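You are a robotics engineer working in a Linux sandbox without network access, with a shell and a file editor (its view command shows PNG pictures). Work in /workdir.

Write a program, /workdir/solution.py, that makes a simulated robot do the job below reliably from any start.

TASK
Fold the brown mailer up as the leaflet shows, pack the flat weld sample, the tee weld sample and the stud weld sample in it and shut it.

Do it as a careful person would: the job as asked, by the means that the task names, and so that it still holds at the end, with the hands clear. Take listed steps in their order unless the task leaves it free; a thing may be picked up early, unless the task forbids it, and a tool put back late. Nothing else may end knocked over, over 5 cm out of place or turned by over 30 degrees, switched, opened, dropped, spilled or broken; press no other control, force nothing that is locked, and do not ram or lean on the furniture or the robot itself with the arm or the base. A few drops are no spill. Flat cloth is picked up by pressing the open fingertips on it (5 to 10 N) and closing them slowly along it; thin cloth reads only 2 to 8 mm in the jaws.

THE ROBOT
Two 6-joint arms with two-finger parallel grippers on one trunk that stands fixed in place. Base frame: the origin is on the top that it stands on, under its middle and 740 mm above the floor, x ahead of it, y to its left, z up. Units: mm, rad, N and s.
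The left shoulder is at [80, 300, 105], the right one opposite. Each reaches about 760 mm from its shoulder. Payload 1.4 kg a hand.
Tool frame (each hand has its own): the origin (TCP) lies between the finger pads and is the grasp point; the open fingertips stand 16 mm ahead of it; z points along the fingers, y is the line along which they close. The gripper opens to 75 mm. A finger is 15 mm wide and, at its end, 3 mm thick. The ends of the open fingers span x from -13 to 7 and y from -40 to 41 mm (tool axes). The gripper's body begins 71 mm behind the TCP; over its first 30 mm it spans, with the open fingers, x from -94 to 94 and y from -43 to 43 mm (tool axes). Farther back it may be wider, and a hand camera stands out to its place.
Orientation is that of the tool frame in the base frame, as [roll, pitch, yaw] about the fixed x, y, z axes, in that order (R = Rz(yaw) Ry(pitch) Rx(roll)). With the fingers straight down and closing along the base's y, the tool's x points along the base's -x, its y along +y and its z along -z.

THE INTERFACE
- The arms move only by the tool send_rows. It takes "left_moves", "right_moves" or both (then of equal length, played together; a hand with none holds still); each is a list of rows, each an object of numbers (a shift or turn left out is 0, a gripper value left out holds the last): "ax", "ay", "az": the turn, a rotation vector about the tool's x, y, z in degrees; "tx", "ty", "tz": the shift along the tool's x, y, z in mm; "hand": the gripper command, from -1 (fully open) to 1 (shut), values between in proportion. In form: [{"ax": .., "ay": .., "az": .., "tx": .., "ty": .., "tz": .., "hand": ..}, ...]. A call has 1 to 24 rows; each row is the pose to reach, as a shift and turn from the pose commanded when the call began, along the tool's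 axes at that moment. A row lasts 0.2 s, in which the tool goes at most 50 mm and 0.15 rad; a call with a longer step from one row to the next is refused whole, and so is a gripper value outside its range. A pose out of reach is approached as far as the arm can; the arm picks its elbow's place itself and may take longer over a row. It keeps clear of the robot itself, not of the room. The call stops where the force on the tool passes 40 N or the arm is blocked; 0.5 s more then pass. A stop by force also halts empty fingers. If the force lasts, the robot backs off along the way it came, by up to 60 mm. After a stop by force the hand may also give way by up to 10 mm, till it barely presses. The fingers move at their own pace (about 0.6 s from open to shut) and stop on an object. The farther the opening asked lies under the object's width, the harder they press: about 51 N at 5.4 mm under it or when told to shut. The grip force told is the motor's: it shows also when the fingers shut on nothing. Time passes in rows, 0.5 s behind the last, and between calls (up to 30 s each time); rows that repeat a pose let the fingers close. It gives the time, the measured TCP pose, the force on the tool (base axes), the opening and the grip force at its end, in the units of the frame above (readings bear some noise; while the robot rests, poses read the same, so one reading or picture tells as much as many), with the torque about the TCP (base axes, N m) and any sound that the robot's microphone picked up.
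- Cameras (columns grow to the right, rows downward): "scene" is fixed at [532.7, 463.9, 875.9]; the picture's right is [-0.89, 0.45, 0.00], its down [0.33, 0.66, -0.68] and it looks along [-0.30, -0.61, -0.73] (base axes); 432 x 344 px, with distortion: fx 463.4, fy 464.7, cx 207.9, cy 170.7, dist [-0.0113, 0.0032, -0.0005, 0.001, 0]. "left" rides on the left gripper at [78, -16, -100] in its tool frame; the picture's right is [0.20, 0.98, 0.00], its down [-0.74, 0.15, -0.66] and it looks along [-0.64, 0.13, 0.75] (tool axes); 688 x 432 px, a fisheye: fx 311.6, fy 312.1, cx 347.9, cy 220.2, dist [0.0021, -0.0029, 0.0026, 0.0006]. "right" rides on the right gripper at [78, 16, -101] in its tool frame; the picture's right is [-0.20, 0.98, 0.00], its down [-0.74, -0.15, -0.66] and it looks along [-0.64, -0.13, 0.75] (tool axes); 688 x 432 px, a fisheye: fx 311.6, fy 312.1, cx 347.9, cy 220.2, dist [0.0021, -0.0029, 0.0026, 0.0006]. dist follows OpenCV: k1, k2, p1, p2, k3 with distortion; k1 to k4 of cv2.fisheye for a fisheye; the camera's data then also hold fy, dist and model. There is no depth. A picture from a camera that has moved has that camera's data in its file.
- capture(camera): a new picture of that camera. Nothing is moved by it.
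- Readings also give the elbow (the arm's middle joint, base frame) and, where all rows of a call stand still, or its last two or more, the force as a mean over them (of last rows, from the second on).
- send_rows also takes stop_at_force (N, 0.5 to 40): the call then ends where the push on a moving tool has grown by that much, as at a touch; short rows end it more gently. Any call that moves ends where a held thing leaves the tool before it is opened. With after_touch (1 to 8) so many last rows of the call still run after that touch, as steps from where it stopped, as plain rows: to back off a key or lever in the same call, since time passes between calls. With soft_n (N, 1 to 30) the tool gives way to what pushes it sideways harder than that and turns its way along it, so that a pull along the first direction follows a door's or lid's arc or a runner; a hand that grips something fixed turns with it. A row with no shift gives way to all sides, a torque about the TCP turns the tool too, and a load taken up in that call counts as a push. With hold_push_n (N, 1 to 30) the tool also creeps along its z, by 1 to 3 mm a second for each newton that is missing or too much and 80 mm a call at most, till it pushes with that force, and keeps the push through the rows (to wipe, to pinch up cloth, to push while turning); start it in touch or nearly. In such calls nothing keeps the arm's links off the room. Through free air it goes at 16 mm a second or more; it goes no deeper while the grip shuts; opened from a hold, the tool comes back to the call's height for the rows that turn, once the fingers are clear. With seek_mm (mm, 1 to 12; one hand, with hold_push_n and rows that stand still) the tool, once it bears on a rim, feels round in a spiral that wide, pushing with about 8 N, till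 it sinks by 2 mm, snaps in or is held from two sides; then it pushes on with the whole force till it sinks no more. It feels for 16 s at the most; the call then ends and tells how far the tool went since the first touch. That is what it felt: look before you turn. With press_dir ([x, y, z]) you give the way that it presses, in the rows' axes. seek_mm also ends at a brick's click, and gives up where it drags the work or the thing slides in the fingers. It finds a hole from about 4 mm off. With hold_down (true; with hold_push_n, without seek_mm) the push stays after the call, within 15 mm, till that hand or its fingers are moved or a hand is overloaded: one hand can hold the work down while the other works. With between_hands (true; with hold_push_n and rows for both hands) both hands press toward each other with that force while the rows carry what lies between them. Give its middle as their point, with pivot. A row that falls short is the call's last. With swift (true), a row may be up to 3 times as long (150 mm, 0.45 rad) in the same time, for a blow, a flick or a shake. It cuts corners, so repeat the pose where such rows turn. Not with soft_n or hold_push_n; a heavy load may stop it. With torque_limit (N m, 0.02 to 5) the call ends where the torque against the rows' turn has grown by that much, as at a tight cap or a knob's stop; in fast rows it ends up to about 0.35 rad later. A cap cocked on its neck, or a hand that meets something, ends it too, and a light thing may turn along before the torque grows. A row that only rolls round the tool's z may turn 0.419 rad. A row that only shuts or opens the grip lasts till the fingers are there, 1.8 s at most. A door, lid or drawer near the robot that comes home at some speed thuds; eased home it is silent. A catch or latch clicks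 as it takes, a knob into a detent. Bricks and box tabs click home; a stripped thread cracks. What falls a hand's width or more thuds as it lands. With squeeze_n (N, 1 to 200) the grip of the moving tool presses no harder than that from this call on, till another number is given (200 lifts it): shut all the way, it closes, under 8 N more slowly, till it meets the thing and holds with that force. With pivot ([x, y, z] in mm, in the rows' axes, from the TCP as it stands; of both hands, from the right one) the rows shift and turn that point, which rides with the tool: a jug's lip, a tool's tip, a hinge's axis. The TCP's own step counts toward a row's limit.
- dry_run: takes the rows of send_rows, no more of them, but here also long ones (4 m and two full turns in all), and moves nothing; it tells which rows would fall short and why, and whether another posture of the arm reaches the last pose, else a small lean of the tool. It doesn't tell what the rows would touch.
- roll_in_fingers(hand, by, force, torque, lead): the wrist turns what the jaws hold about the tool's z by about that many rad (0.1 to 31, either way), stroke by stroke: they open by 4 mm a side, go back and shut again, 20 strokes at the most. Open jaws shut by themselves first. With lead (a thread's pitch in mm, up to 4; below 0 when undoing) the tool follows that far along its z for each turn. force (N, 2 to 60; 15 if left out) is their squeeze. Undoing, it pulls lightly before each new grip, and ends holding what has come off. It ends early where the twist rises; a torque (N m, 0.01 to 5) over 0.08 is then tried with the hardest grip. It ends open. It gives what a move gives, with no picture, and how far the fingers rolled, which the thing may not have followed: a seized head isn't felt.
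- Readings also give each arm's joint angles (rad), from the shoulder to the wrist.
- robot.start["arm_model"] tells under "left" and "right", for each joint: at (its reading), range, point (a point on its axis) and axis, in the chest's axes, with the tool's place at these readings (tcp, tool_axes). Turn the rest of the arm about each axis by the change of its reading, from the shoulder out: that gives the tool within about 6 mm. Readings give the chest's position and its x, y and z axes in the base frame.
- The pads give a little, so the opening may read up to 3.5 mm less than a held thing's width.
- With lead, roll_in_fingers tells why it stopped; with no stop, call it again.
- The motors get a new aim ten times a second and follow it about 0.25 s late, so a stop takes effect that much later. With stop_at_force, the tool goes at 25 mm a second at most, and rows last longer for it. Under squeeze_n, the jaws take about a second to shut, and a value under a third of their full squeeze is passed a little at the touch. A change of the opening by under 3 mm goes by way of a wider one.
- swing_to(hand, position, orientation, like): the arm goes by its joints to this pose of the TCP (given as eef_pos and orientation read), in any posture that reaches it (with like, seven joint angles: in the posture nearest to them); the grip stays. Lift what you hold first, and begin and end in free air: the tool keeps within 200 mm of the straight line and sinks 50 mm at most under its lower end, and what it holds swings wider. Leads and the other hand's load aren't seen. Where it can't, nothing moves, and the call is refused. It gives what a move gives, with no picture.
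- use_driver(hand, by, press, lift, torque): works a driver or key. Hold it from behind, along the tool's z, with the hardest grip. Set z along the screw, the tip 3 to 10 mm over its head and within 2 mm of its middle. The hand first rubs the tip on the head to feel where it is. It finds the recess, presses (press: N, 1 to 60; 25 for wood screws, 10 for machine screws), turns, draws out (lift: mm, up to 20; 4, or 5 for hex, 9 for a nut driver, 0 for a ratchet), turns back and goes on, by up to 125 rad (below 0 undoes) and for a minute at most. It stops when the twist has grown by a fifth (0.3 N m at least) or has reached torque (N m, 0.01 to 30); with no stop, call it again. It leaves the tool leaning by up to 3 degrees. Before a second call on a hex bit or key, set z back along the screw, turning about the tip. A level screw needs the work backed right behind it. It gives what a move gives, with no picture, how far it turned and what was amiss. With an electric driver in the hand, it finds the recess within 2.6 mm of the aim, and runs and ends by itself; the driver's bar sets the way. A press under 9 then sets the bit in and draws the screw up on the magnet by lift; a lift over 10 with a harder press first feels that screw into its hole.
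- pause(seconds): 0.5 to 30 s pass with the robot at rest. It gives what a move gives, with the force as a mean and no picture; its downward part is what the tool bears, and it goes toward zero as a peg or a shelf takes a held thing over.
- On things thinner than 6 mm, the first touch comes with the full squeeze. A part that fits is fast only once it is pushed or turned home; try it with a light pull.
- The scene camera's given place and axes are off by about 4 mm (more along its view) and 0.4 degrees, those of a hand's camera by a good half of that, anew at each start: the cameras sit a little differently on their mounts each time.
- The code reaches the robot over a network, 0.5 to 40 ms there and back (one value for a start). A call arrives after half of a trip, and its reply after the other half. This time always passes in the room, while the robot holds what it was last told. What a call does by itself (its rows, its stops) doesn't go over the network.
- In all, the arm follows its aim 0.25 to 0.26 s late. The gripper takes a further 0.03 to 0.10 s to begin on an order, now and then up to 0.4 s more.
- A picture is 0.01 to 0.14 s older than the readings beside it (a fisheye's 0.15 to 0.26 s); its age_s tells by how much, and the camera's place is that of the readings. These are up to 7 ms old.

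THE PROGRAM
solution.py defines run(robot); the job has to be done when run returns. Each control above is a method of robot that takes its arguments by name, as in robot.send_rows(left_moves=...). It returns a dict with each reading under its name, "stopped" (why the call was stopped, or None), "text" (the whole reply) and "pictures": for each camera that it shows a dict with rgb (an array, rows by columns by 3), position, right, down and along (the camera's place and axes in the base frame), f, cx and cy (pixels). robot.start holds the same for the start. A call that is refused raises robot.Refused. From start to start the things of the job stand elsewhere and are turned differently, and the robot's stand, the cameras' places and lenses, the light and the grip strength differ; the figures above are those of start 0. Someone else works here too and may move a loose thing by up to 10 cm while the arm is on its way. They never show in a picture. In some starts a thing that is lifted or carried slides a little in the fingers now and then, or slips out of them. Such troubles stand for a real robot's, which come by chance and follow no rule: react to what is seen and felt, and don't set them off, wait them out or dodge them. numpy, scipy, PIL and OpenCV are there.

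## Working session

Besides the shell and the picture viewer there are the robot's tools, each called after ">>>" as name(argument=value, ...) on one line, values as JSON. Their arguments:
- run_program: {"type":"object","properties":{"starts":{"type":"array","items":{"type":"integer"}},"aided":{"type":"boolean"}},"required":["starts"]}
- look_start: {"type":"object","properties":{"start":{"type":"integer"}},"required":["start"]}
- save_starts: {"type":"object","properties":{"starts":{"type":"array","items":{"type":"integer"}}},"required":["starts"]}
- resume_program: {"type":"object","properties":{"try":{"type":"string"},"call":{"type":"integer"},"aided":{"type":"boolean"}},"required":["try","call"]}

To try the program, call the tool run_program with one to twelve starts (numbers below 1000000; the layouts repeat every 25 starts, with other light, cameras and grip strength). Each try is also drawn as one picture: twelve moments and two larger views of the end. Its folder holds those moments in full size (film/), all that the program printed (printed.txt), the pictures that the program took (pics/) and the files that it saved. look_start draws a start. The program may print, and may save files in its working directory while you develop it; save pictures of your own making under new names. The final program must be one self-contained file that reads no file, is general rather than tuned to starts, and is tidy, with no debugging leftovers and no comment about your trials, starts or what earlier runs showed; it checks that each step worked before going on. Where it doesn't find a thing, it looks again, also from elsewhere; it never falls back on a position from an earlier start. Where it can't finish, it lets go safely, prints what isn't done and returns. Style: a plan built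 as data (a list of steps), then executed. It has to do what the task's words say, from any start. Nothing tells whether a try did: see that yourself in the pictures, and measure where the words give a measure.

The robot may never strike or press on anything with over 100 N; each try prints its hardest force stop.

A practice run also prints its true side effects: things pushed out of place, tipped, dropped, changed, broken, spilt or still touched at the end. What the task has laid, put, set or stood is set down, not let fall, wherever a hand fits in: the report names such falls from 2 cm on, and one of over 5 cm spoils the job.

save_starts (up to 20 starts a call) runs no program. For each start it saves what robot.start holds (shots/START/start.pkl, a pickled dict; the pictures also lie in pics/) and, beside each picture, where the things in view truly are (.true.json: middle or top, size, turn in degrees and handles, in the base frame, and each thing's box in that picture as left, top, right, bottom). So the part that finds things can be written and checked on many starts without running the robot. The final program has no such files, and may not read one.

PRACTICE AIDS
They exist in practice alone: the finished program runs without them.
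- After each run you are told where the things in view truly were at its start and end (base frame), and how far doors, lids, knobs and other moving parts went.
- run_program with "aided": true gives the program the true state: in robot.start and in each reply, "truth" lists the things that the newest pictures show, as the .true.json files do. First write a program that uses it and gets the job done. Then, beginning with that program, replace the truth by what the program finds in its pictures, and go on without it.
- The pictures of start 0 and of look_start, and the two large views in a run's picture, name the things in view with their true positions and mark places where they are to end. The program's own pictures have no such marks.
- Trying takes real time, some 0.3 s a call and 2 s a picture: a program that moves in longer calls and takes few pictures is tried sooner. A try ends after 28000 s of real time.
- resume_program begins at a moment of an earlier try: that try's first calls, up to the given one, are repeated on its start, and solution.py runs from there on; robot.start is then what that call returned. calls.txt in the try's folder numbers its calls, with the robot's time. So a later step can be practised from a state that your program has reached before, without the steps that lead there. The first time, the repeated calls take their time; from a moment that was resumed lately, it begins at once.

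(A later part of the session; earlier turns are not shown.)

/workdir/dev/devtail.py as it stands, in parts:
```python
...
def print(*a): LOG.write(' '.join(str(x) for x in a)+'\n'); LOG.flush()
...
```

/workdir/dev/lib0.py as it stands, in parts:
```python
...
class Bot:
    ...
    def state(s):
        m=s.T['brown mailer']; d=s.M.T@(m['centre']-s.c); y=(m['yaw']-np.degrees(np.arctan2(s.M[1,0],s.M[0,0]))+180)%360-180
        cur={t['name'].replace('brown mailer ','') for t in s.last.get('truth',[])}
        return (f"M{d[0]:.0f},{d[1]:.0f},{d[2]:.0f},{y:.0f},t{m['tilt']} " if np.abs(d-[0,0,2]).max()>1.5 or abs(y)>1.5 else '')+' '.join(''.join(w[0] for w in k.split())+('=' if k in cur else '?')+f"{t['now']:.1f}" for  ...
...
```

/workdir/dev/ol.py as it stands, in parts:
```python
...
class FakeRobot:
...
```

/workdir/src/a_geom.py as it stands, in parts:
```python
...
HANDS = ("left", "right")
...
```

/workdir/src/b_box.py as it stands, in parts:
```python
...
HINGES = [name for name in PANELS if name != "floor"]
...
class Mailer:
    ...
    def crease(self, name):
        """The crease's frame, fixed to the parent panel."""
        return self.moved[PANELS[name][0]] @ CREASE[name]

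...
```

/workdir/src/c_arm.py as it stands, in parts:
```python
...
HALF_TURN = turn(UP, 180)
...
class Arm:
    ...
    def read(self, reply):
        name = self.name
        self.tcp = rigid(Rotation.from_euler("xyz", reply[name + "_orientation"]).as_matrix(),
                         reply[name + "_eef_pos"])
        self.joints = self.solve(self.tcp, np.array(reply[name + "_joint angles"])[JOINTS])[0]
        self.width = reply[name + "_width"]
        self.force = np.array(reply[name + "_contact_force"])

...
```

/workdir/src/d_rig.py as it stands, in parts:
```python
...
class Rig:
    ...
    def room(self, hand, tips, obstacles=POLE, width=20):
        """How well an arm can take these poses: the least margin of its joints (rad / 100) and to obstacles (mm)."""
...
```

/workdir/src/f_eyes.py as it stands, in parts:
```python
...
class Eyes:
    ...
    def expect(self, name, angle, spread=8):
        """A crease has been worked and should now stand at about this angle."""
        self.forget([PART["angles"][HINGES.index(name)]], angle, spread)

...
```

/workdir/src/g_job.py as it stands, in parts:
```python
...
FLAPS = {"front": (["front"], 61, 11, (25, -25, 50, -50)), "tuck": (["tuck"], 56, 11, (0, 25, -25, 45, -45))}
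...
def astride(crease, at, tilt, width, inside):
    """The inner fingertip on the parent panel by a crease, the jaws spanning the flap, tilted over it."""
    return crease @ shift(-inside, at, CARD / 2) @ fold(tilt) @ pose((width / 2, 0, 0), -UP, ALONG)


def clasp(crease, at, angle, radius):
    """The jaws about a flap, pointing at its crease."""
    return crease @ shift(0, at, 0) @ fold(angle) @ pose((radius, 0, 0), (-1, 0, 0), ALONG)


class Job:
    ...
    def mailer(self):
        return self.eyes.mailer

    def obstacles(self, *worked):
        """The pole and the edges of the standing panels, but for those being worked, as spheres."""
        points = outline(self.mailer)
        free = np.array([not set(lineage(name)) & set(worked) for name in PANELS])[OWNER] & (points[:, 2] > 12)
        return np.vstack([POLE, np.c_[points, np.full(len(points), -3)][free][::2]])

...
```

>>> run_program(starts=[5,7,15,19], aided=true)

```text
start 5: the program ran to its end; ended at 511 s after 266 calls; force stops 0; side effects: post box is still touched; picture: runs/031_start5/film.png
truly, at the start (base frame, mm): brown mailer middle [223.0, 132.0, 2.0], turned 87.0 degrees; flat weld sample middle [232.0, 581.0, 9.0], turned -152.0 degrees; brown mailer inside top [219.0, 133.0, 3.0], turned 87.0 degrees; stud weld sample middle [51.0, 667.0, 11.0], turned 157.0 degrees; brown mailer right front ear middle [310.0, 235.0, 2.0], turned to -0.0 degrees (shut 90.0, open 0.0); brown mailer right inner wall middle [234.0, 318.0, 2.0], turned to -0.0 degrees (shut 90.0, open 0.0); brown mailer right wall top middle [232.0, 285.0, 2.0], turned to -0.0 degrees (shut 90.0, open 0.0); brown mailer right outer wall middle [230.0, 251.0, 2.0], turned to -0.0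 degrees (shut 90.0, open 0.0); brown mailer front wall middle [305.0, 127.0, 2.0], turned to 0.0 degrees (shut 90.0, open 0.0); brown mailer right back ear middle [149.0, 245.0, 2.0], turned to 0.0 degrees (shut 90.0, open 0.0); brown mailer left front ear middle [297.0, 20.0, 2.0], turned to -0.0 degrees (shut 90.0, open 0.0); brown mailer back wall middle [141.0, 137.0, 2.0], turned to -0.0 degrees (shut 90.0, open 0.0); brown mailer left inner wall middle [212.0, -53.0, 2.0], turned to -0.0 degrees (shut 90.0, open 0.0); brown mailer left wall top middle [214.0, -20.0, 2.0], turned to -0.0 degrees (shut 90.0, open 0.0); brown mailer right lid wing middle [67.0, 241.0, 2.0], turned to 0.0 degrees (shut 90.0, open 0.0); brown mailer left outer wall middle [216.0, 14.0, 2.0], turned to -0.0 degrees (shut 90.0, open 0.0)
truly, at the end (base frame, mm): brown mailer middle [266.0, 90.0, 2.0], turned 158.0 degrees; flat weld sample middle [232.0, 581.0, 9.0], turned -152.0 degrees; brown mailer inside top [264.0, 86.0, 3.0], turned 158.0 degrees; tee weld sample middle [30.0, 456.0, 9.0], turned -81.0 degrees; stud weld sample middle [51.0, 667.0, 11.0], turned 157.0 degrees; brown mailer front wall middle [285.0, 138.0, 32.0], turned to 88.8 degrees (shut 90.0, open 0.0); brown mailer left front ear middle [387.0, 103.0, 30.0], turned to -14.4 degrees (shut 90.0, open 0.0); brown mailer back wall middle [235.0, 14.0, 2.0], turned to -0.0 degrees (shut 90.0, open 0.0); brown mailer left outer wall middle [376.0, 45.0, 2.0], turned to 0.3 degrees (shut 90.0, open 0.0); brown mailer right front ear middle [189.0, 184.0, 30.0], turned to -14.4 degrees (shut 90.0, open 0.0); brown mailer right outer wall middle [156.0, 135.0, 2.0], turned to 0.2 degrees (shut 90.0, open 0.0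); brown mailer left back ear middle [335.0, -25.0, 2.0], turned to 0.6 degrees (shut 90.0, open 0.0); brown mailer left wall top middle [407.0, 33.0, 2.0], turned to 0.0 degrees (shut 90.0, open 0.0); brown mailer right back ear middle [136.0, 56.0, 2.0], turned to 1.2 degrees (shut 90.0, open 0.0); brown mailer tuck flap middle [188.0, -102.0, 47.0], turned to 85.0 degrees (shut 90.0, open 0.0); brown mailer right wall top middle [124.0, 148.0, 2.0], turned to 1.0 degrees (shut 90.0, open 0.0)
truly, parts that move: brown mailer right front ear turns from 90 (shut) to 0 (open) degrees: -0 at the start, -30.3 to -0 on the way, -14.4 at the end; brown mailer right inner wall turns from 90 (shut) to 0 (open) degrees: -0 at the start, -0.1 to 1 on the way, 0.9 at the end; brown mailer right wall top turns from 90 (shut) to 0 (open) degrees: -0 at the start, -0.1 to 1.2 on the way, 1 at the end; brown mailer right outer wall turns from 90 (shut) to 0 (open) degrees: -0 at the start, -0 to 1.9 on the way, 0.2 at the end; brown mailer front wall turns from 90 (shut) to 0 (open) degrees: 0 at the start, 0 to 149.1 on the way, 88.8 at the end; brown mailer right back ear turns from 90 (shut) to 0 (open) degrees: 0 at the start, 0 to 1.5 on the way, 1.2 at the end; brown mailer left front ear turns from 90 (shut) to 0 (open) degrees: -0 at the start, -30.3 to -0 on the way, -14.4 at the end; brown mailer back wall turns from 90 (shut) to 0 (open) degrees: -0 at the start, -0.2 to 7.1 on the way, -0 at the end

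start 7: the program ran to its end; ended at 270 s after 151 calls; force stops 0; side effects: post box flap is still touched; picture: runs/031_start7/film.png
truly, at the start (base frame, mm): brown mailer middle [179.0, 184.0, 2.0], turned 84.0 degrees; flat weld sample middle [72.0, 652.0, 9.0], turned 50.0 degrees; brown mailer inside top [175.0, 185.0, 3.0], turned 84.0 degrees; tee weld sample middle [169.0, 505.0, 9.0], turned -8.0 degrees; stud weld sample middle [65.0, 526.0, 11.0], turned 175.0 degrees; brown mailer right front ear middle [271.0, 282.0, 2.0], turned to -0.0 degrees (shut 90.0, open 0.0); brown mailer front wall middle [260.0, 175.0, 2.0], turned to 0.0 degrees (shut 90.0, open 0.0); brown mailer right outer wall middle [192.0, 303.0, 2.0], turned to -0.0 degrees (shut 90.0, open 0.0); brown mailer right wall top middle [195.0, 336.0, 2.0], turned to -0.0 degrees (shut 90.0, open 0.0); brown mailer right inner wall middle [199.0, 369.0, 2.0], turned to -0.0 degrees (shut 90.0, open 0.0); brown mailer left front ear middle [247.0, 69.0, 2.0], turned to -0.0 degrees (shut 90.0, open 0.0); brown mailer right back ear middle [110.0, 300.0, 2.0], turned to 0.0 degrees (shut 90.0, open 0.0); brown mailer back wall middle [97.0, 193.0, 2.0], turned to -0.0 degrees (shut 90.0, open 0.0); brown mailer left outer wall middle [166.0, 66.0, 2.0], turned to -0.0 degrees (shut 90.0, open 0.0); brown mailer left wall top middle [162.0, 32.0, 2.0], turned to -0.0 degrees (shut 90.0, open 0.0); brown mailer right lid wing middle [28.0, 301.0, 2.0], turned to 0.0 degrees (shut 90.0, open 0.0)
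truly, at the end (base frame, mm): brown mailer middle [374.0, 52.0, -28.0], turned 109.0 degrees; flat weld sample middle [72.0, 652.0, 9.0], turned 50.0 degrees; brown mailer inside top [371.0, 50.0, -25.0], turned 109.0 degrees; tee weld sample middle [169.0, 505.0, 9.0], turned -8.0 degrees; stud weld sample middle [65.0, 526.0, 11.0], turned 175.0 degrees; brown mailer tuck flap middle [190.0, -32.0, 90.0], turned to 40.8 degrees (shut 90.0, open 0.0); brown mailer lid middle [240.0, -6.0, 44.0], turned to -1.0 degrees (shut 90.0, open 0.0); brown mailer right lid wing middle [209.0, 86.0, 61.0], turned to 1.3 degrees (shut 90.0, open 0.0); brown mailer left lid wing middle [271.0, -99.0, 27.0], turned to 0.3 degrees (shut 90.0, open 0.0); brown mailer back wall middle [307.0, 22.0, 9.0], turned to -0.7 degrees (shut 90.0, open 0.0); brown mailer right back ear middle [274.0, 123.0, 27.0], turned to 1.1 degrees (shut 90.0, open 0.0); brown mailer left back ear middle [342.0, -78.0, -10.0], turned to 0.4 degrees (shut 90.0, open 0.0); brown mailer right outer wall middle [337.0, 163.0, -7.0], turned to 0.2 degrees (shut 90.0, open 0.0); brown mailer right wall top middle [326.0, 194.0, -2.0], turned to 0.1 degrees (shut 90.0, open 0.0); brown mailer left inner wall middle [432.0, -122.0, -61.0], turned to -0.0 degrees (shut 90.0, open 0.0); brown mailer right inner wall middle [316.0, 225.0, 4.0], turned to -0.0 degrees (shut 90.0, open 0.0)
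truly, parts that move: brown mailer right front ear turns from 90 (shut) to 0 (open) degrees: -0 at the start, -27.8 to -0 on the way, -13.2 at the end; brown mailer front wall turns from 90 (shut) to 0 (open) degrees: 0 at the start, 0 to 148.2 on the way, 87.3 at the end; brown mailer right outer wall turns from 90 (shut) to 0 (open) degrees: -0 at the start, -0 to 2.3 on the way, 0.2 at the end; brown mailer right wall top turns from 90 (shut) to 0 (open) degrees: -0 at the start, -0.1 to 0.1 on the way, 0.1 at the end; brown mailer right inner wall turns from 90 (shut) to 0 (open) degrees: -0 at the start, -0 to -0 on the way, -0 at the end; brown mailer left front ear turns from 90 (shut) to 0 (open) degrees: -0 at the start, -27.8 to 0.3 on the way, -13.2 at the end; brown mailer right back ear turns from 90 (shut) to 0 (open) degrees: 0 at the start, 0 to 1.3 on the way, 1.1 at the end; brown mailer back wall turns from 90 (shut) to 0 (open) degrees: -0 at the start, -1.1 to 4.3 on the way, -0.7 at the end

start 15: the program ran to its end; ended at 498 s after 264 calls; force stops 0; side effects: post box is still touched; picture: runs/031_start15/film.png
truly, at the start (base frame, mm): brown mailer middle [292.0, 229.0, 2.0], turned 105.0 degrees; flat weld sample middle [313.0, 585.0, 9.0], turned 17.0 degrees; brown mailer inside top [288.0, 228.0, 3.0], turned 105.0 degrees; tee weld sample middle [203.0, 625.0, 9.0], turned -74.0 degrees; stud weld sample middle [-4.0, 506.0, 11.0], turned -16.0 degrees; brown mailer front wall middle [371.0, 251.0, 2.0], turned to 0.0 degrees (shut 90.0, open 0.0); brown mailer right front ear middle [342.0, 354.0, 2.0], turned to -0.0 degrees (shut 90.0, open 0.0); brown mailer right outer wall middle [261.0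, 344.0, 2.0], turned to -0.0 degrees (shut 90.0, open 0.0); brown mailer left front ear middle [398.0, 147.0, 2.0], turned to -0.0 degrees (shut 90.0, open 0.0); brown mailer right wall top middle [252.0, 377.0, 2.0], turned to -0.0 degrees (shut 90.0, open 0.0); brown mailer right inner wall middle [243.0, 408.0, 2.0], turned to -0.0 degrees (shut 90.0, open 0.0); brown mailer left outer wall middle [324.0, 114.0, 2.0], turned to -0.0 degrees (shut 90.0, open 0.0); brown mailer back wall middle [213.0, 207.0, 2.0], turned to -0.0 degrees (shut 90.0, open 0.0); brown mailer right back ear middle [186.0, 312.0, 2.0], turned to 0.0 degrees (shut 90.0, open 0.0); brown mailer left wall top middle [333.0, 82.0, 2.0], turned to -0.0 degrees (shut 90.0, open 0.0); brown mailer left back ear middle [243.0, 104.0, 2.0], turned to 0.0 degrees (shut 90.0, open 0.0)
truly, at the end (base frame, mm): brown mailer middle [264.0, 86.0, 2.0], turned 159.0 degrees; flat weld sample middle [313.0, 585.0, 9.0], turned 17.0 degrees; brown mailer inside top [262.0, 82.0, 3.0], turned 159.0 degrees; tee weld sample middle [203.0, 625.0, 9.0], turned -74.0 degrees; brown mailer front wall middle [283.0, 135.0, 32.0], turned to 87.8 degrees (shut 90.0, open 0.0); brown mailer left front ear middle [384.0, 100.0, 30.0], turned to -12.1 degrees (shut 90.0, open 0.0); brown mailer back wall middle [234.0, 10.0, 2.0], turned to -0.0 degrees (shut 90.0, open 0.0); brown mailer left outer wall middle [375.0, 43.0, 2.0], turned to 0.4 degrees (shut 90.0, open 0.0); brown mailer right front ear middle [185.0, 179.0, 30.0], turned to -12.1 degrees (shut 90.0, open 0.0); brown mailer right outer wall middle [153.0, 130.0, 2.0], turned to 0.1 degrees (shut 90.0, open 0.0); brown mailer left back ear middle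 [334.0, -28.0, 2.0], turned to 0.6 degrees (shut 90.0, open 0.0); brown mailer left wall top middle [406.0, 30.0, 2.0], turned to 0.1 degrees (shut 90.0, open 0.0); brown mailer right back ear middle [134.0, 51.0, 2.0], turned to 1.2 degrees (shut 90.0, open 0.0); brown mailer tuck flap middle [187.0, -108.0, 47.0], turned to 82.5 degrees (shut 90.0, open 0.0); brown mailer right wall top middle [122.0, 142.0, 2.0], turned to 0.9 degrees (shut 90.0, open 0.0); brown mailer left inner wall middle [437.0, 18.0, 2.0], turned to -0.0 degrees (shut 90.0, open 0.0)
truly, parts that move: brown mailer front wall turns from 90 (shut) to 0 (open) degrees: 0 at the start, 0 to 147.6 on the way, 87.8 at the end; brown mailer right front ear turns from 90 (shut) to 0 (open) degrees: -0 at the start, -26.6 to -0 on the way, -12.1 at the end; brown mailer right outer wall turns from 90 (shut) to 0 (open) degrees: -0 at the start, -0 to 2.2 on the way, 0.1 at the end; brown mailer left front ear turns from 90 (shut) to 0 (open) degrees: -0 at the start, -26.6 to -0 on the way, -12.1 at the end; brown mailer right wall top turns from 90 (shut) to 0 (open) degrees: -0 at the start, -0.1 to 1.2 on the way, 0.9 at the end; brown mailer right inner wall turns from 90 (shut) to 0 (open) degrees: -0 at the start, -0.1 to 1 on the way, 1 at the end; brown mailer left outer wall turns from 90 (shut) to 0 (open) degrees: -0 at the start, -0 to 0.7 on the way, 0.4 at the end; brown mailer back wall turns from 90 (shut) to 0 (open) degrees: -0 at the start, -0.2 to 6.9 on the way, -0 at the end

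start 19: the program ran to its end; ended at 529 s after 267 calls; force stops 2, the hardest at 42 N; side effects: post box is still touched; picture: runs/031_start19/film.png
truly, at the start (base frame, mm): brown mailer middle [250.0, 147.0, 2.0], turned 122.0 degrees; flat weld sample middle [106.0, 469.0, 9.0], turned 4.0 degrees; brown mailer inside top [247.0, 145.0, 3.0], turned 122.0 degrees; tee weld sample middle [166.0, 587.0, 9.0], turned -103.0 degrees; stud weld sample middle [343.0, 540.0, 11.0], turned -14.0 degrees; brown mailer front wall middle [320.0, 190.0, 2.0], turned to 0.0 degrees (shut 90.0, open 0.0); brown mailer right front ear middle [262.0, 281.0, 2.0], turned to -0.0 degrees (shut 90.0, open 0.0); brown mailer left front ear middle [375.0, 97.0, 2.0], turned to -0.0 degrees (shut 90.0, open 0.0); brown mailer right outer wall middle [188.0, 248.0, 2.0], turned to -0.0 degrees (shut 90.0, open 0.0); brown mailer right wall top middle [170.0, 277.0, 2.0], turned to -0.0 degrees (shut 90.0, open 0.0); brown mailer right inner wall middle [153.0, 305.0, 2.0], turned to -0.0 degrees (shut 90.0, open 0.0); brown mailer left outer wall middle [312.0, 45.0, 2.0], turned to -0.0 degrees (shut 90.0, open 0.0); brown mailer left wall top middle [330.0, 17.0, 2.0], turned to -0.0 degrees (shut 90.0, open 0.0); brown mailer left inner wall middle [347.0, -12.0, 2.0], turned to -0.0 degrees (shut 90.0, open 0.0); brown mailer back wall middle [180.0, 104.0, 2.0], turned to -0.0 degrees (shut 90.0, open 0.0); brown mailer right back ear middle [125.0, 196.0, 2.0], turned to 0.0 degrees (shut 90.0, open 0.0)
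truly, at the end (base frame, mm): brown mailer middle [283.0, 145.0, 2.0], turned 158.0 degrees; flat weld sample middle [106.0, 469.0, 9.0], turned 4.0 degrees; tee weld sample middle [166.0, 587.0, 9.0], turned -103.0 degrees; stud weld sample middle [343.0, 540.0, 11.0], turned -14.0 degrees; brown mailer back wall middle [252.0, 68.0, 2.0], turned to 0.5 degrees (shut 90.0, open 0.0); brown mailer front wall middle [303.0, 195.0, 32.0], turned to 85.5 degrees (shut 90.0, open 0.0); brown mailer left back ear middle [353.0, 30.0, 2.0], turned to 0.7 degrees (shut 90.0, open 0.0); brown mailer lid middle [223.0, -6.0, 2.0], turned to -0.8 degrees (shut 90.0, open 0.0); brown mailer right back ear middle [153.0, 110.0, 2.0], turned to 1.0 degrees (shut 90.0, open 0.0); brown mailer left outer wall middle [393.0, 101.0, 2.0], turned to 0.1 degrees (shut 90.0, open 0.0); brown mailer left lid wing middle [294.0, -35.0, 24.0], turned to 90.3 degrees (shut 90.0, open 0.0); brown mailer right outer wall middle [172.0, 189.0, 2.0], turned to 0.2 degrees (shut 90.0, open 0.0); brown mailer right lid wing middle [151.0, 22.0, 24.0], turned to 89.1 degrees (shut 90.0, open 0.0); brown mailer left front ear middle [404.0, 159.0, 30.0], turned to -11.4 degrees (shut 90.0, open 0.0); brown mailer left wall top middle [425.0, 88.0, 2.0], turned to 0.1 degrees (shut 90.0, open 0.0); brown mailer right front ear middle [205.0, 238.0, 30.0], turned to -11.4 degrees (shut 90.0, open 0.0)
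truly, parts that move: brown mailer front wall turns from 90 (shut) to 0 (open) degrees: 0 at the start, 0 to 147.2 on the way, 85.5 at the end; brown mailer right front ear turns from 90 (shut) to 0 (open) degrees: -0 at the start, -25.3 to -0 on the way, -11.4 at the end; brown mailer left front ear turns from 90 (shut) to 0 (open) degrees: -0 at the start, -25.3 to -0 on the way, -11.4 at the end; brown mailer right outer wall turns from 90 (shut) to 0 (open) degrees: -0 at the start, -0 to 1.9 on the way, 0.2 at the end; brown mailer right wall top turns from 90 (shut) to 0 (open) degrees: -0 at the start, -0.1 to 1.2 on the way, 1 at the end; brown mailer right inner wall turns from 90 (shut) to 0 (open) degrees: -0 at the start, -0.1 to 0.9 on the way, 0.9 at the end; brown mailer left outer wall turns from 90 (shut) to 0 (open) degrees: -0 at the start, -0 to 0.8 on the way, 0.1 at the end; brown mailer left wall top turns from 90 (shut) to 0 (open) degrees: -0 at the start, -0.2 to 0.2 on the way, 0.1 at the end
```

```bash
cd /workdir; cat runs/031_start15/log.txt | sed 's/  */ /g' | cut -c1-150; echo; tail -40 runs/031_start7/log.txt | sed 's/  */ /g' | cut -c1-150
```

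```text
#start 15
1 wait M292,229,105
== 2 ('find_mailer',) t=1
7 look r 381/431 d -3,1,0 
10 look r 341/385 d -3,0,0 
13 look r 384/416 d -3,1,0 
16 look r 374/424 d -3,1,0 
== 16 ('survey', 'right') t=21
20 look l 313/351 d 1,1,0 
23 look l 373/415 d 0,2,0 
26 look l 244/265 d 0,2,0 
29 look l 350/379 d 0,2,0 
== 29 ('survey', 'left') t=40
33 look l 352/377 d 0,2,0 
38 l 28,-78,1 e 0,-1,-1 F -1,0,23 w65.0 M295,230,105 
39 l 27,-73,14 e 0,1,-3 F 2,-6,20 w61.4 M293,230,105 front=24 
40 l 28,-69,20 e -1,7,-8 F 0,-4,17 w42.9 front=5 
41 l 27,-76,23 e 1,2,-5 F 0,-3,16 w73.6 M291,229,105 
42 l 27,-81,38 e -3,2,-4 F 0,-1,-3 w74.9 M286,228,105 
45 look l 298/331 d -1,2,0 
49 l 26,-78,1 e 0,0,-1 F -1,-1,23 w66.3 M288,229,105 
50 l 27,-71,14 e 1,2,-3 F 2,-5,22 w64.4 front=31 
51 l 28,-76,21 e 0,5,-6 F 0,-6,19 w57.1 M280,226,104 front=39 
52 l 29,-70,24 e -1,4,-6 F -1,-3,24 w56.8 M278,226,103 front=52 
54 l 29,-76,30 e 0,4,-6 F -2,-4,15 w73.6 front=27 
55 l 29,-81,45 e -2,2,-4 F 0,0,-3 w74.9 M273,225,103 
58 look l 274/298 d 0,2,0 
62 l 27,-74,1 e 1,0,-1 F 0,1,24 w61.7 M277,226,103 
63 l 27,-65,16 e 1,4,-4 F 3,-6,18 w50.5 front=68 
64 l 28,-57,21 e -1,6,-9 F 1,-7,16 w36.6 M275,225,103 front=101 
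65 l 28,-65,30 e 0,2,-5 F -1,-3,16 w73.3 front=49 
66 l 28,-67,45 e -2,2,-3 F -1,1,-2 w74.6 M273,224,103 
69 look l 328/355 d -1,2,0 
72 l 27,-52,40 e -1,0,-1 F -1,-5,2 w2.6 front=89 
74 l 26,-20,20 e -1,-3,6 F 1,2,12 w4.3 M269,225,101 t2z3 front=143 fe+=-8 fe-=-8 
75 wait t3z4 front=148 back=3 fe+=-27 fe-=-27
76 l 30,-36,40 e -1,-13,0 F 0,3,2 w2.6 M289,225,104 t2z5 front=94 back=0 be+=2 fe+=-12 outer+=2 fe-=-12 
77 l 28,-42,40 e -1,-2,-1 F 1,2,-1 w50.5 M282,226,103 front=88 
81 look l 309/354 d -1,2,0 front ear+:-0/-12 
== 81 ('raise_flap', 'front', 50) t=143
85 look l 339/368 d -2,2,0 
87 l 27,-53,44 e 1,2,0 F 2,3,1 w2.6 M279,226,103 
88 l 28,-50,44 e 0,0,0 F 0,-1,2 w2.6 M337,28,109 
== 90 ('drag', (335, 30, 110)) t=154
94 look l 296/340 d -1,1,0 
== 94 ('raise_flap', 'front', 80) t=157
== 94 ('drag', (335, 30, 110), 25) t=157
100 look l 329/385 d -1,1,0 
105 l 0,234,1 e 0,2,-1 F 0,0,22 w65.0 M333,27,109 outer+=0 
106 l 0,228,14 e 0,3,-2 F 5,5,16 w58.7 tuck=27 
107 l 2,229,19 e -1,3,-3 F 2,8,16 w51.2 M339,32,110 tuck=36 
108 l 5,223,21 e -1,4,-2 F 3,10,18 w50.8 tuck=50 
110 l 5,232,30 e -1,1,-2 F 0,0,19 w73.3 tuck=25 
111 l 5,234,45 e -2,-2,-6 F 1,1,-3 w74.6 M342,34,111 
114 look l 304/354 d -1,2,0 
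118 l 4,232,1 e 0,1,-1 F 3,-1,20 w59.1 M338,32,111 
119 l 4,228,15 e 0,2,-3 F 2,4,16 w46.2 M341,34,111 tuck=56 
120 l 5,220,19 e 0,3,-2 F 4,6,21 w44.2 M343,37,112 tuck=78 
122 l 5,232,30 e 0,2,-2 F -3,1,17 w73.6 M345,38,112 tuck=44 
126 look l 334/387 d -2,1,-1 
128 l 4,240,19 e -1,0,0 F 4,0,2 w24.1 M343,37,112 
129 l 0,217,34 e 0,-3,0 F -3,2,4 w2.6 M346,42,112 tuck=89 
131 l 2,187,17 e -1,0,0 F 5,3,3 w2.3 M344,43,113 tuck=150 
133 l 0,206,34 e 2,5,0 F 6,-1,1 w2.3 M337,35,111 tuck=92 
134 l 1,207,34 e 0,0,0 F 6,-1,0 w50.2 M337,38,112 tuck=90 
138 look l 346/384 d -1,2,0 
== 138 ('raise_flap', 'tuck', 80) t=253
== 138 ('drag', (335, 30, 110), 25) t=253
144 look r 306/351 d 0,2,0 
149 r 97,172,1 e 1,-1,-2 F 2,-2,24 w59.7 M336,41,111 
150 r 90,172,13 e 1,1,-3 F 5,1,19 w58.1 wing+=29 
151 r 96,172,19 e 0,-1,-5 F 7,3,17 w48.2 M340,32,111 wing+=37 
152 r 91,172,20 e 0,1,-4 F 9,2,18 w47.9 M341,29,111 wing+=50 
154 r 101,172,30 e -1,1,-4 F 1,0,19 w73.3 wing+=26 
158 look r 292/333 d -2,2,0 
163 r 95,172,1 e 1,-4,-2 F -3,3,16 w55.4 M340,32,111 
164 r 93,173,15 e -1,-4,-5 F 6,-1,13 w39.3 M343,27,111 wing+=65 
165 r 86,172,17 e -3,-3,-7 F 7,1,14 w27.4 M344,23,111 wing+=102 
166 r 98,172,30 e -1,-2,-3 F 3,-1,15 w73.3 wing+=52 
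170 look r 314/357 d -2,1,1 front ear+:-16/-12 
173 r 74,172,28 e 2,-1,-1 F 7,-4,3 w2.0 wing+=90 
175 r 55,173,14 e -1,0,-1 F 0,1,5 w2.0 M346,21,111 wing+=151 
177 r 69,176,28 e 8,-5,1 F -3,4,0 w2.0 M345,37,113 wing+=92 
 [('right hand out of reach, approached as far as the arm can', "row 1 (row 1: the arm can't take that pose from this posture; short by 0.0 mm and 0.0
178 r 76,174,28 e 6,-5,0 F 1,-1,0 w50.2 M346,30,113 wing+=90 STOP row 1 (row 1: the arm can't take that pose from this posture; short by 0.0 mm and 0.
182 look r 316/357 d -1,1,-1 front ear+:-16/-12 
== 182 ('raise_flap', 'wing+', 75) t=347
== 182 ('drag', (335, 30, 110), 25) t=347
188 look l 311/354 d -1,1,-1 
193 l -96,172,1 e -2,0,-3 F 1,1,19 w58.1 M347,28,113 
194 l -91,173,13 e -3,-1,-4 F -2,1,15 w48.2 M344,34,114 wing-=25 
195 l -92,173,16 e 2,0,-6 F -7,1,17 w48.2 M341,41,114 wing-=37 
196 l -90,173,20 e 5,1,-11 F -5,1,19 w47.9 M340,43,114 wing-=50 
198 l -100,173,30 e 6,1,-12 F -1,1,18 w73.3 wing-=25 
199 l -105,172,45 e 0,-2,-5 F 0,1,-3 w74.6 M340,45,113 
202 look l 315/343 d -1,0,0 
208 l -94,174,1 e 8,-3,-1 F -5,0,16 w31.0 wing-=55 
209 l -82,173,9 e 5,-3,-5 F -6,1,14 w28.7 M337,50,114 wing-=86 
210 l -105,174,19 e 5,-3,-3 F -3,1,14 w74.2 M336,53,114 wing-=42 
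211 l -112,172,34 e 3,-1,0 F 0,-1,-3 w74.9 M335,57,113 
214 look l 337/364 d -1,-1,0 front ear-:-15/-12 
217 l -72,172,28 e -5,1,4 F -6,-1,5 w2.3 M334,54,114 wing-=91 
219 l -52,172,14 e 1,0,0 F 0,1,3 w2.0 wing-=151 
220 wait M336,56,114
221 l -58,175,28 e -15,0,4 F 5,0,1 w2.0 M343,43,114 wing-=94 
222 l -65,174,28 e -3,0,3 F 6,0,-1 w50.2 M339,49,114 wing-=91 
226 look l 303/355 d -1,0,-1 front ear-:-15/-12 
== 226 ('raise_flap', 'wing-', 75) t=437
230 look l 332/372 d -1,1,-1 front ear+:-15/-12 front ear-:-15/-12 
233 l 26,-51,43 e 1,0,0 F -4,1,1 w2.6 M260,80,159 
== 235 ('drag', (260, 80, 160)) t=450
238 look l 252/278 d -2,-1,0 front ear+:-15/-12 front ear-:-15/-12 
== 242 ('pin', 'left', -10) t=457
246 look r 294/333 d -2,0,0 front ear-:-15/-12 
249 r 25,229,32 e 0,2,-2 F -1,-4,2 w2.0 tuck=56 
250 r 24,204,36 e -2,20,-7 F 8,17,20 w2.0 tuck=69 
251 r 24,182,53 e -3,35,-15 F 2,11,-4 w2.0 tuck=74 
252 r 23,157,73 e -3,51,-12 F 5,16,-4 w2.3 back=5 lid=7 
253 r 21,131,82 e -3,65,-4 F 3,18,-1 w2.3 back=7 lid=14 tuck=78 
254 r 22,116,77 e -2,75,2 F 4,20,0 w2.3 M263,85,159 lid=19 tuck=81 
255 r 22,105,68 e -2,81,7 F 3,23,1 w2.3 back=-0 lid=26 tuck=83 
257 r 20,157,98 e 0,33,-2 F 0,-1,4 w2.0 back=6 tuck=63 
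258 r 20,157,98 e -1,7,-4 F 1,-3,1 w40.3 back=-0 lid=11 tuck=82 
261 look r FAILED 51/277 d -6,-6,1 back:88/-0 lid:-88/11 back ear-:-8/1 front ear-:-15/-12 
264 look r FAILED 65/225 d -6,-6,0 back:88/-0 back ear+:-8/1 back ear-:-8/1 front ear-:-15/-12 
TROUBLE the mailer isn't where it was
== 264 trouble t=498

88 l 27,-44,37 e 1,-6,2 F 0,0,1 w49.8 M335,40,110 front=88 
92 look l 323/347 d -3,2,-1 front ear+:-0/-13 
== 92 ('raise_flap', 'front', 80) t=175
== 92 ('drag', (335, 30, 110), 25) t=175
96 look l 354/412 d -2,1,0 
101 l 29,234,1 e -1,2,0 F -1,1,25 w65.0 M330,38,110 
102 l 28,228,14 e -2,2,-1 F 3,6,24 w63.0 tuck=28 
103 l 28,224,20 e -1,4,-1 F 5,6,20 w58.0 tuck=42 
104 l 29,224,24 e -3,0,-8 F 6,8,15 w36.4 M337,40,110 tuck=16 
106 l 30,232,45 e -1,-2,-5 F 0,1,-3 w75.0 M339,40,110 
109 look l 309/366 d -3,2,0 
113 l 29,233,1 e -1,3,0 F -2,1,25 w61.9 M333,39,110 
114 l 29,225,16 e -1,3,-1 F 3,6,22 w56.8 tuck=49 
115 l 29,217,23 e -2,4,-2 F 4,9,18 w52.1 tuck=72 
117 l 29,225,30 e -3,5,0 F -2,2,19 w73.4 M335,39,110 tuck=39 
118 l 30,227,45 e -2,-1,-7 F -1,0,-4 w75.0 M337,39,110 
121 look l 345/400 d -3,2,0 
123 l 30,242,15 e 1,-1,1 F -2,0,6 w26.6 M335,38,110 tuck=43 
124 l 31,224,31 e -1,-1,-1 F -4,-1,3 w7.0 M346,44,111 tuck=78 
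125 l 31,223,31 e -1,-2,0 F -2,1,3 w5.6 tuck=80 
126 l 29,235,31 e 0,-1,-1 F -3,0,0 w49.8 M357,46,110 tuck=42 
130 look l 353/406 d -4,2,0 
133 l 29,226,31 e 0,1,3 F -2,-1,8 w8.1 M366,54,111 tuck=73 
135 l 26,234,31 e 1,-1,4 F -1,0,1 w50.4 M373,55,110 t12z-9 tuck=42 
136 l 21,230,71 e -5,-1,-2 F 2,-1,-3 w50.4 M369,55,109 t21z-17 
137 l 26,263,72 e -1,-2,0 F 5,-2,-1 w75.0 t14z-10 
138 wait M371,54,111
139 look l 348/412 d -4,2,0 
142 l 31,224,31 e 0,0,2 F -3,-1,7 w7.8 M379,60,112 tuck=75 
143 l 31,224,31 e 0,-2,2 F 0,0,5 w5.9 tuck=79 
144 l 23,236,31 e 1,-3,3 F 0,0,1 w50.1 M390,60,109 t14z-15 tuck=44 
145 l 17,222,71 e -4,-2,-3 F -2,0,-3 w50.1 M376,57,108 t26z-26 
146 l 27,248,72 e -1,-2,1 F 6,0,-4 w75.0 M372,53,110 t22z-19 
147 wait t22z-19
148 look l FAILED 88/387 d -5,3,1 tuck:48/43 t22z-19
149 l 22,246,122 e -5,-1,-1 F 6,0,-2 w75.0 M369,52,109 t30z-26 tuck=41 
150 wait M374,52,109 t29z-28
151 look l FAILED 97/400 d -7,4,2 tuck:48/41 t29z-28
TROUBLE the mailer isn't where it was
== 151 trouble t=270
```

```bash
cd /workdir; for s in 5 19; do grep -A22 "'pin'" runs/031_start$s/log.txt | sed 's/  */ /g' | cut -c1-150; done; grep -h "==" runs/031_start{5,19}/log.txt; grep -h "STOP\|GAP" runs/031_start{5,19}/log.txt | cut -c1-200; tail -3 runs/031_start19/printed.txt; ls runs/031_start19
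```

```text
== 244 ('pin', 'left', -10) t=469
248 look r 292/331 d -1,0,0 front ear-:-19/-14 
250 r 20,213,37 e 1,0,-1 F 0,5,0 w2.2 tuck=90 
251 r 20,222,36 e 2,1,-1 F -4,-4,4 w2.2 tuck=74 
252 r 20,206,36 e -1,19,-4 F 0,13,28 w2.2 tuck=70 
253 r 20,184,53 e -2,35,-13 F 0,12,-5 w2.2 tuck=76 
254 r 20,158,73 e -2,50,-10 F 3,16,-3 w2.4 back=5 lid=7 
255 r 21,135,82 e -1,61,-1 F 4,19,-1 w2.4 M263,87,159 back=7 lid=15 
256 r 19,117,77 e -1,70,6 F 4,18,2 w2.4 back=-0 lid=29 
257 r 21,106,68 e -1,79,10 F 3,22,2 w2.4 M265,88,158 lid=26 tuck=84 
258 wait M266,90,158
259 r 20,159,98 e 1,30,0 F 3,-2,4 w2.2 back=5 lid=30 tuck=62 
260 r 20,159,98 e 1,5,0 F 2,5,-2 w40.1 back=-0 lid=11 tuck=88 
261 r 20,159,140 e 2,-4,-1 F 0,3,-2 w40.1 tuck=85 
263 look r FAILED 77/262 d -6,-8,1 back:88/-0 lid:-88/10 back ear-:-8/1 front ear-:-19/-14 
266 look r FAILED 61/324 d -6,-8,1 back:88/-0 back ear+:-8/1 back ear-:-8/1 front ear-:-19/-14 
TROUBLE the mailer isn't where it was
== 266 trouble t=510
== 245 ('pin', 'left', -10) t=484
249 look r 282/323 d -1,0,0 
251 r 22,213,37 e 0,0,3 F -1,3,2 w2.1 tuck=90 
252 r 18,231,32 e 0,3,1 F -5,-2,6 w2.1 tuck=61 
253 r 19,206,36 e -1,21,0 F 2,4,6 w2.1 tuck=70 STOP stopped in row 7 (right hand): the force on the tool passed its limit at 42 N (the reading
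254 r 20,197,53 e -3,24,-11 F 2,10,-3 w2.2 M262,91,158 tuck=74 
255 r 18,195,73 e -2,20,-7 F 1,10,-3 w2.2 M272,113,157 back=6 lid=5 tuck=70 
256 r 20,193,82 e -1,15,-3 F 2,10,-2 w2.2 M283,137,157 back=9 lid=7 
257 r 20,187,77 e -1,18,-2 F 1,10,-3 w2.2 M288,150,157 front=86 tuck=77 
258 r 21,181,68 e 0,23,-1 F 0,13,-3 w2.2 M290,154,157 back=5 tuck=84 
259 wait M292,158,157
260 r 19,220,98 e 0,-13,-2 F 0,-8,0 w2.1 M282,145,158 back=15 tuck=64 
261 r 20,220,98 e 0,-14,-3 F 1,-4,1 w40.1 back=0 lid=-1 tuck=73 
264 look r FAILED 71/246 d -28,-65,1 back:88/0 lid:-88/-1 tuck:85/73 back ear+:-8/1 back ear-:-8/1 
267 look r FAILED 26/261 d -28,-65,1 back:88/0 lid:-88/-1 back ear+:-8/1 back ear-:-8/1 
TROUBLE the mailer isn't where it was
== 267 trouble t=529
== 2 ('find_mailer',) t=1
== 17 ('survey', 'right') t=22
== 30 ('survey', 'left') t=43
== 83 ('raise_flap', 'front', 50) t=150
== 92 ('drag', (335, 30, 110)) t=160
== 96 ('raise_flap', 'front', 80) t=163
== 96 ('drag', (335, 30, 110), 25) t=163
== 140 ('raise_flap', 'tuck', 80) t=260
== 140 ('drag', (335, 30, 110), 25) t=260
== 183 ('raise_flap', 'wing+', 75) t=354
== 183 ('drag', (335, 30, 110), 25) t=354
== 228 ('raise_flap', 'wing-', 75) t=448
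== 237 ('drag', (260, 80, 160)) t=462
== 244 ('pin', 'left', -10) t=469
== 266 trouble t=510
== 2 ('find_mailer',) t=1
== 16 ('survey', 'right') t=20
== 29 ('survey', 'left') t=40
== 84 ('raise_flap', 'front', 50) t=156
== 93 ('drag', (335, 30, 110)) t=168
== 97 ('raise_flap', 'front', 80) t=170
== 97 ('drag', (335, 30, 110), 25) t=170
== 140 ('raise_flap', 'tuck', 80) t=266
== 140 ('drag', (335, 30, 110), 25) t=266
== 184 ('raise_flap', 'wing+', 75) t=361
== 184 ('drag', (335, 30, 110), 25) t=361
== 229 ('raise_flap', 'wing-', 75) t=462
== 238 ('drag', (260, 80, 160)) t=477
== 245 ('pin', 'left', -10) t=484
== 267 trouble t=529
51 l 25,-69,20 e -1,-6,1 F 2,0,3 w56.2 M246,143,120 front=49  STOP stopped in row 5 (left hand): the force on the tool passed its limit at 40 N (the readings
253 r 19,206,36 e -1,21,0 F 2,4,6 w2.1 tuck=70  STOP stopped in row 7 (right hand): the force on the tool passed its limit at 42 N (the reading
calls.txt
film
film.png
log.txt
marks.pkl
pics
printed.txt
shots.pkl
solution.py
```

View /workdir/runs/031_start15/film.png

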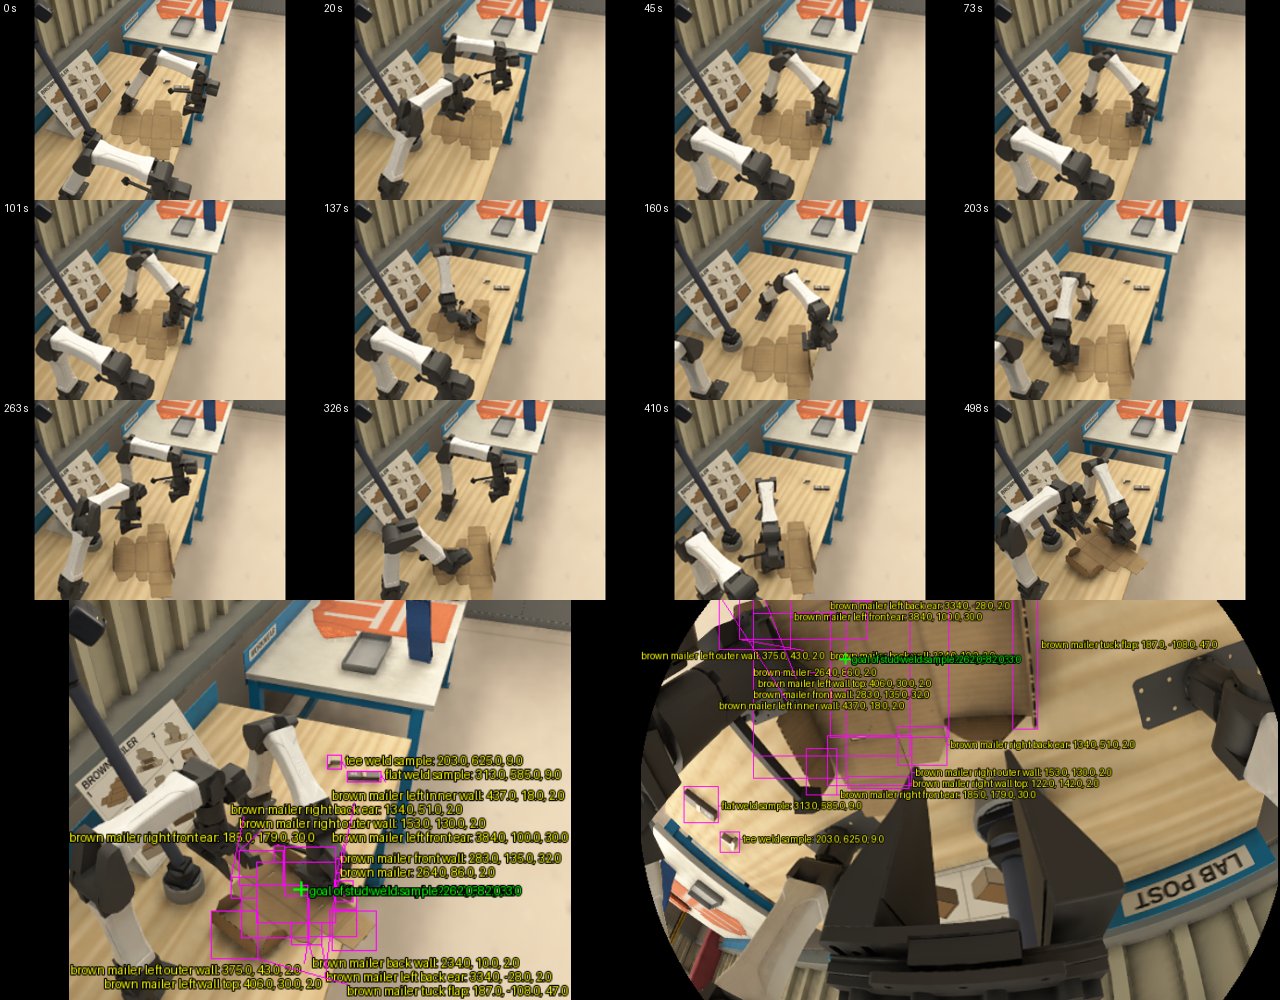

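```bash
cd /workdir; cat > /tmp/t11.py <<'E'
exec(open('/workdir/dev/ol.py').read())
job=Job(FakeRobot(3)); rig=job.rig; e=job.eyes
def test(place,name,ang,end=151,hands=HANDS):
    e.state[:3]=place
    for k in HINGES: e.expect(k,ang.get(k,0))
    names,length,inside,spots=FLAPS[name]; crease=job.mailer.crease(name); ob=job.obstacles(*names); best=[]
    for h in hands:
     for at in spots[:3 if name=='tuck' else 1]:
      for k,f in enumerate((np.eye(4),HALF_TURN)):
        tips=[astride(crease, at, -3, 75, inside), astride(crease, at, 46, 55, inside),clasp(crease, at, 90, length - 20), clasp(crease, at, end, length - 20)]
        best.append((rig.room(h,[t@f for t in tips],ob),h[0],at,k))
    return max(best)
B=dict(front=88)
yaws=(120,132,144,156,168)
for x in (255,285):
  for y in (40,80,120):
    for name,h,ang in(('tuck','left',B),('wing+','right',dict(B,tuck=88)),('wing-','left',dict(B,tuck=88,**{'wing+':88}))):
        print('  ',x,y,name.ljust(6),['%3d %s%+d/%d'%test((x,y,w),name,ang,hands=[h]) for w in yaws])
E
python3 /tmp/t11.py
```

```text
   255 40 tuck   ['  4 l+25/1', ' 26 l+0/1', ' 23 l-25/1', '  0 l-25/1', ' 12 l-25/0']
   255 40 wing+  ['-24 r+0/0', ' -5 r+0/0', ' -1 r+0/0', ' 20 r+0/0', ' -2 r+0/0']
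   255 40 wing-  ['  1 l+0/1', ' 14 l+0/1', '  0 l+0/1', '-17 l+0/1', '-99 l+0/1']
   255 80 tuck   ['-21 l+0/1', ' 22 l+25/1', ' 29 l+0/1', ' 26 l-25/1', ' 12 l-25/1']
   255 80 wing+  ['  0 r+0/0', '-17 r+0/0', '  3 r+0/0', ' 12 r+0/0', ' -4 r+0/0']
   255 80 wing-  ['-20 l+0/1', ' 16 l+0/1', '  1 l+0/1', ' -7 l+0/0', '-99 l+0/1']
   255 120 tuck   [' -2 l+25/1', ' -6 l+25/1', ' 29 l+25/1', ' 29 l+25/1', ' 29 l-25/1']
   255 120 wing+  ['  0 r+0/0', '-12 r+0/0', '-20 r+0/0', ' 16 r+0/0', ' -7 r+0/0']
   255 120 wing-  [' -6 l+0/1', ' -4 l+0/1', '  5 l+0/1', ' -8 l+0/0', ' -7 l+0/0']
   285 40 tuck   [' 18 l+25/1', ' 26 l+0/1', ' 21 l-25/1', ' -8 l-25/0', '  7 l-25/0']
   285 40 wing+  ['-13 r+0/0', '  3 r+0/0', ' 25 r+0/0', ' 10 r+0/0', '-12 r+0/0']
   285 40 wing-  [' 15 l+0/1', ' 16 l+0/1', '  6 l+0/1', ' -9 l+0/1', '-99 l+0/1']
   285 80 tuck   ['  2 l-25/1', ' 29 l+25/1', ' 29 l-25/1', ' 23 l-25/1', '  5 l-25/0']
   285 80 wing+  ['  5 r+0/0', '-17 r+0/0', ' 26 r+0/0', ' 12 r+0/0', '-14 r+0/0']
   285 80 wing-  ['  0 l+0/1', ' 16 l+0/1', '  9 l+0/1', ' -6 l+0/1', '-22 l+0/1']
   285 120 tuck   [' 13 l+25/1', ' 21 l+25/1', ' 29 l+25/1', ' 29 l+0/1', ' 26 l-25/1']
   285 120 wing+  [' 27 r+0/0', '  6 r+0/0', '  3 r+0/0', ' 14 r+0/0', '-18 r+0/0']
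   285 120 wing-  ['  3 l+0/1', ' 16 l+0/1', ' 13 l+0/1', ' -1 l+0/1', ' -7 l+0/0']
```

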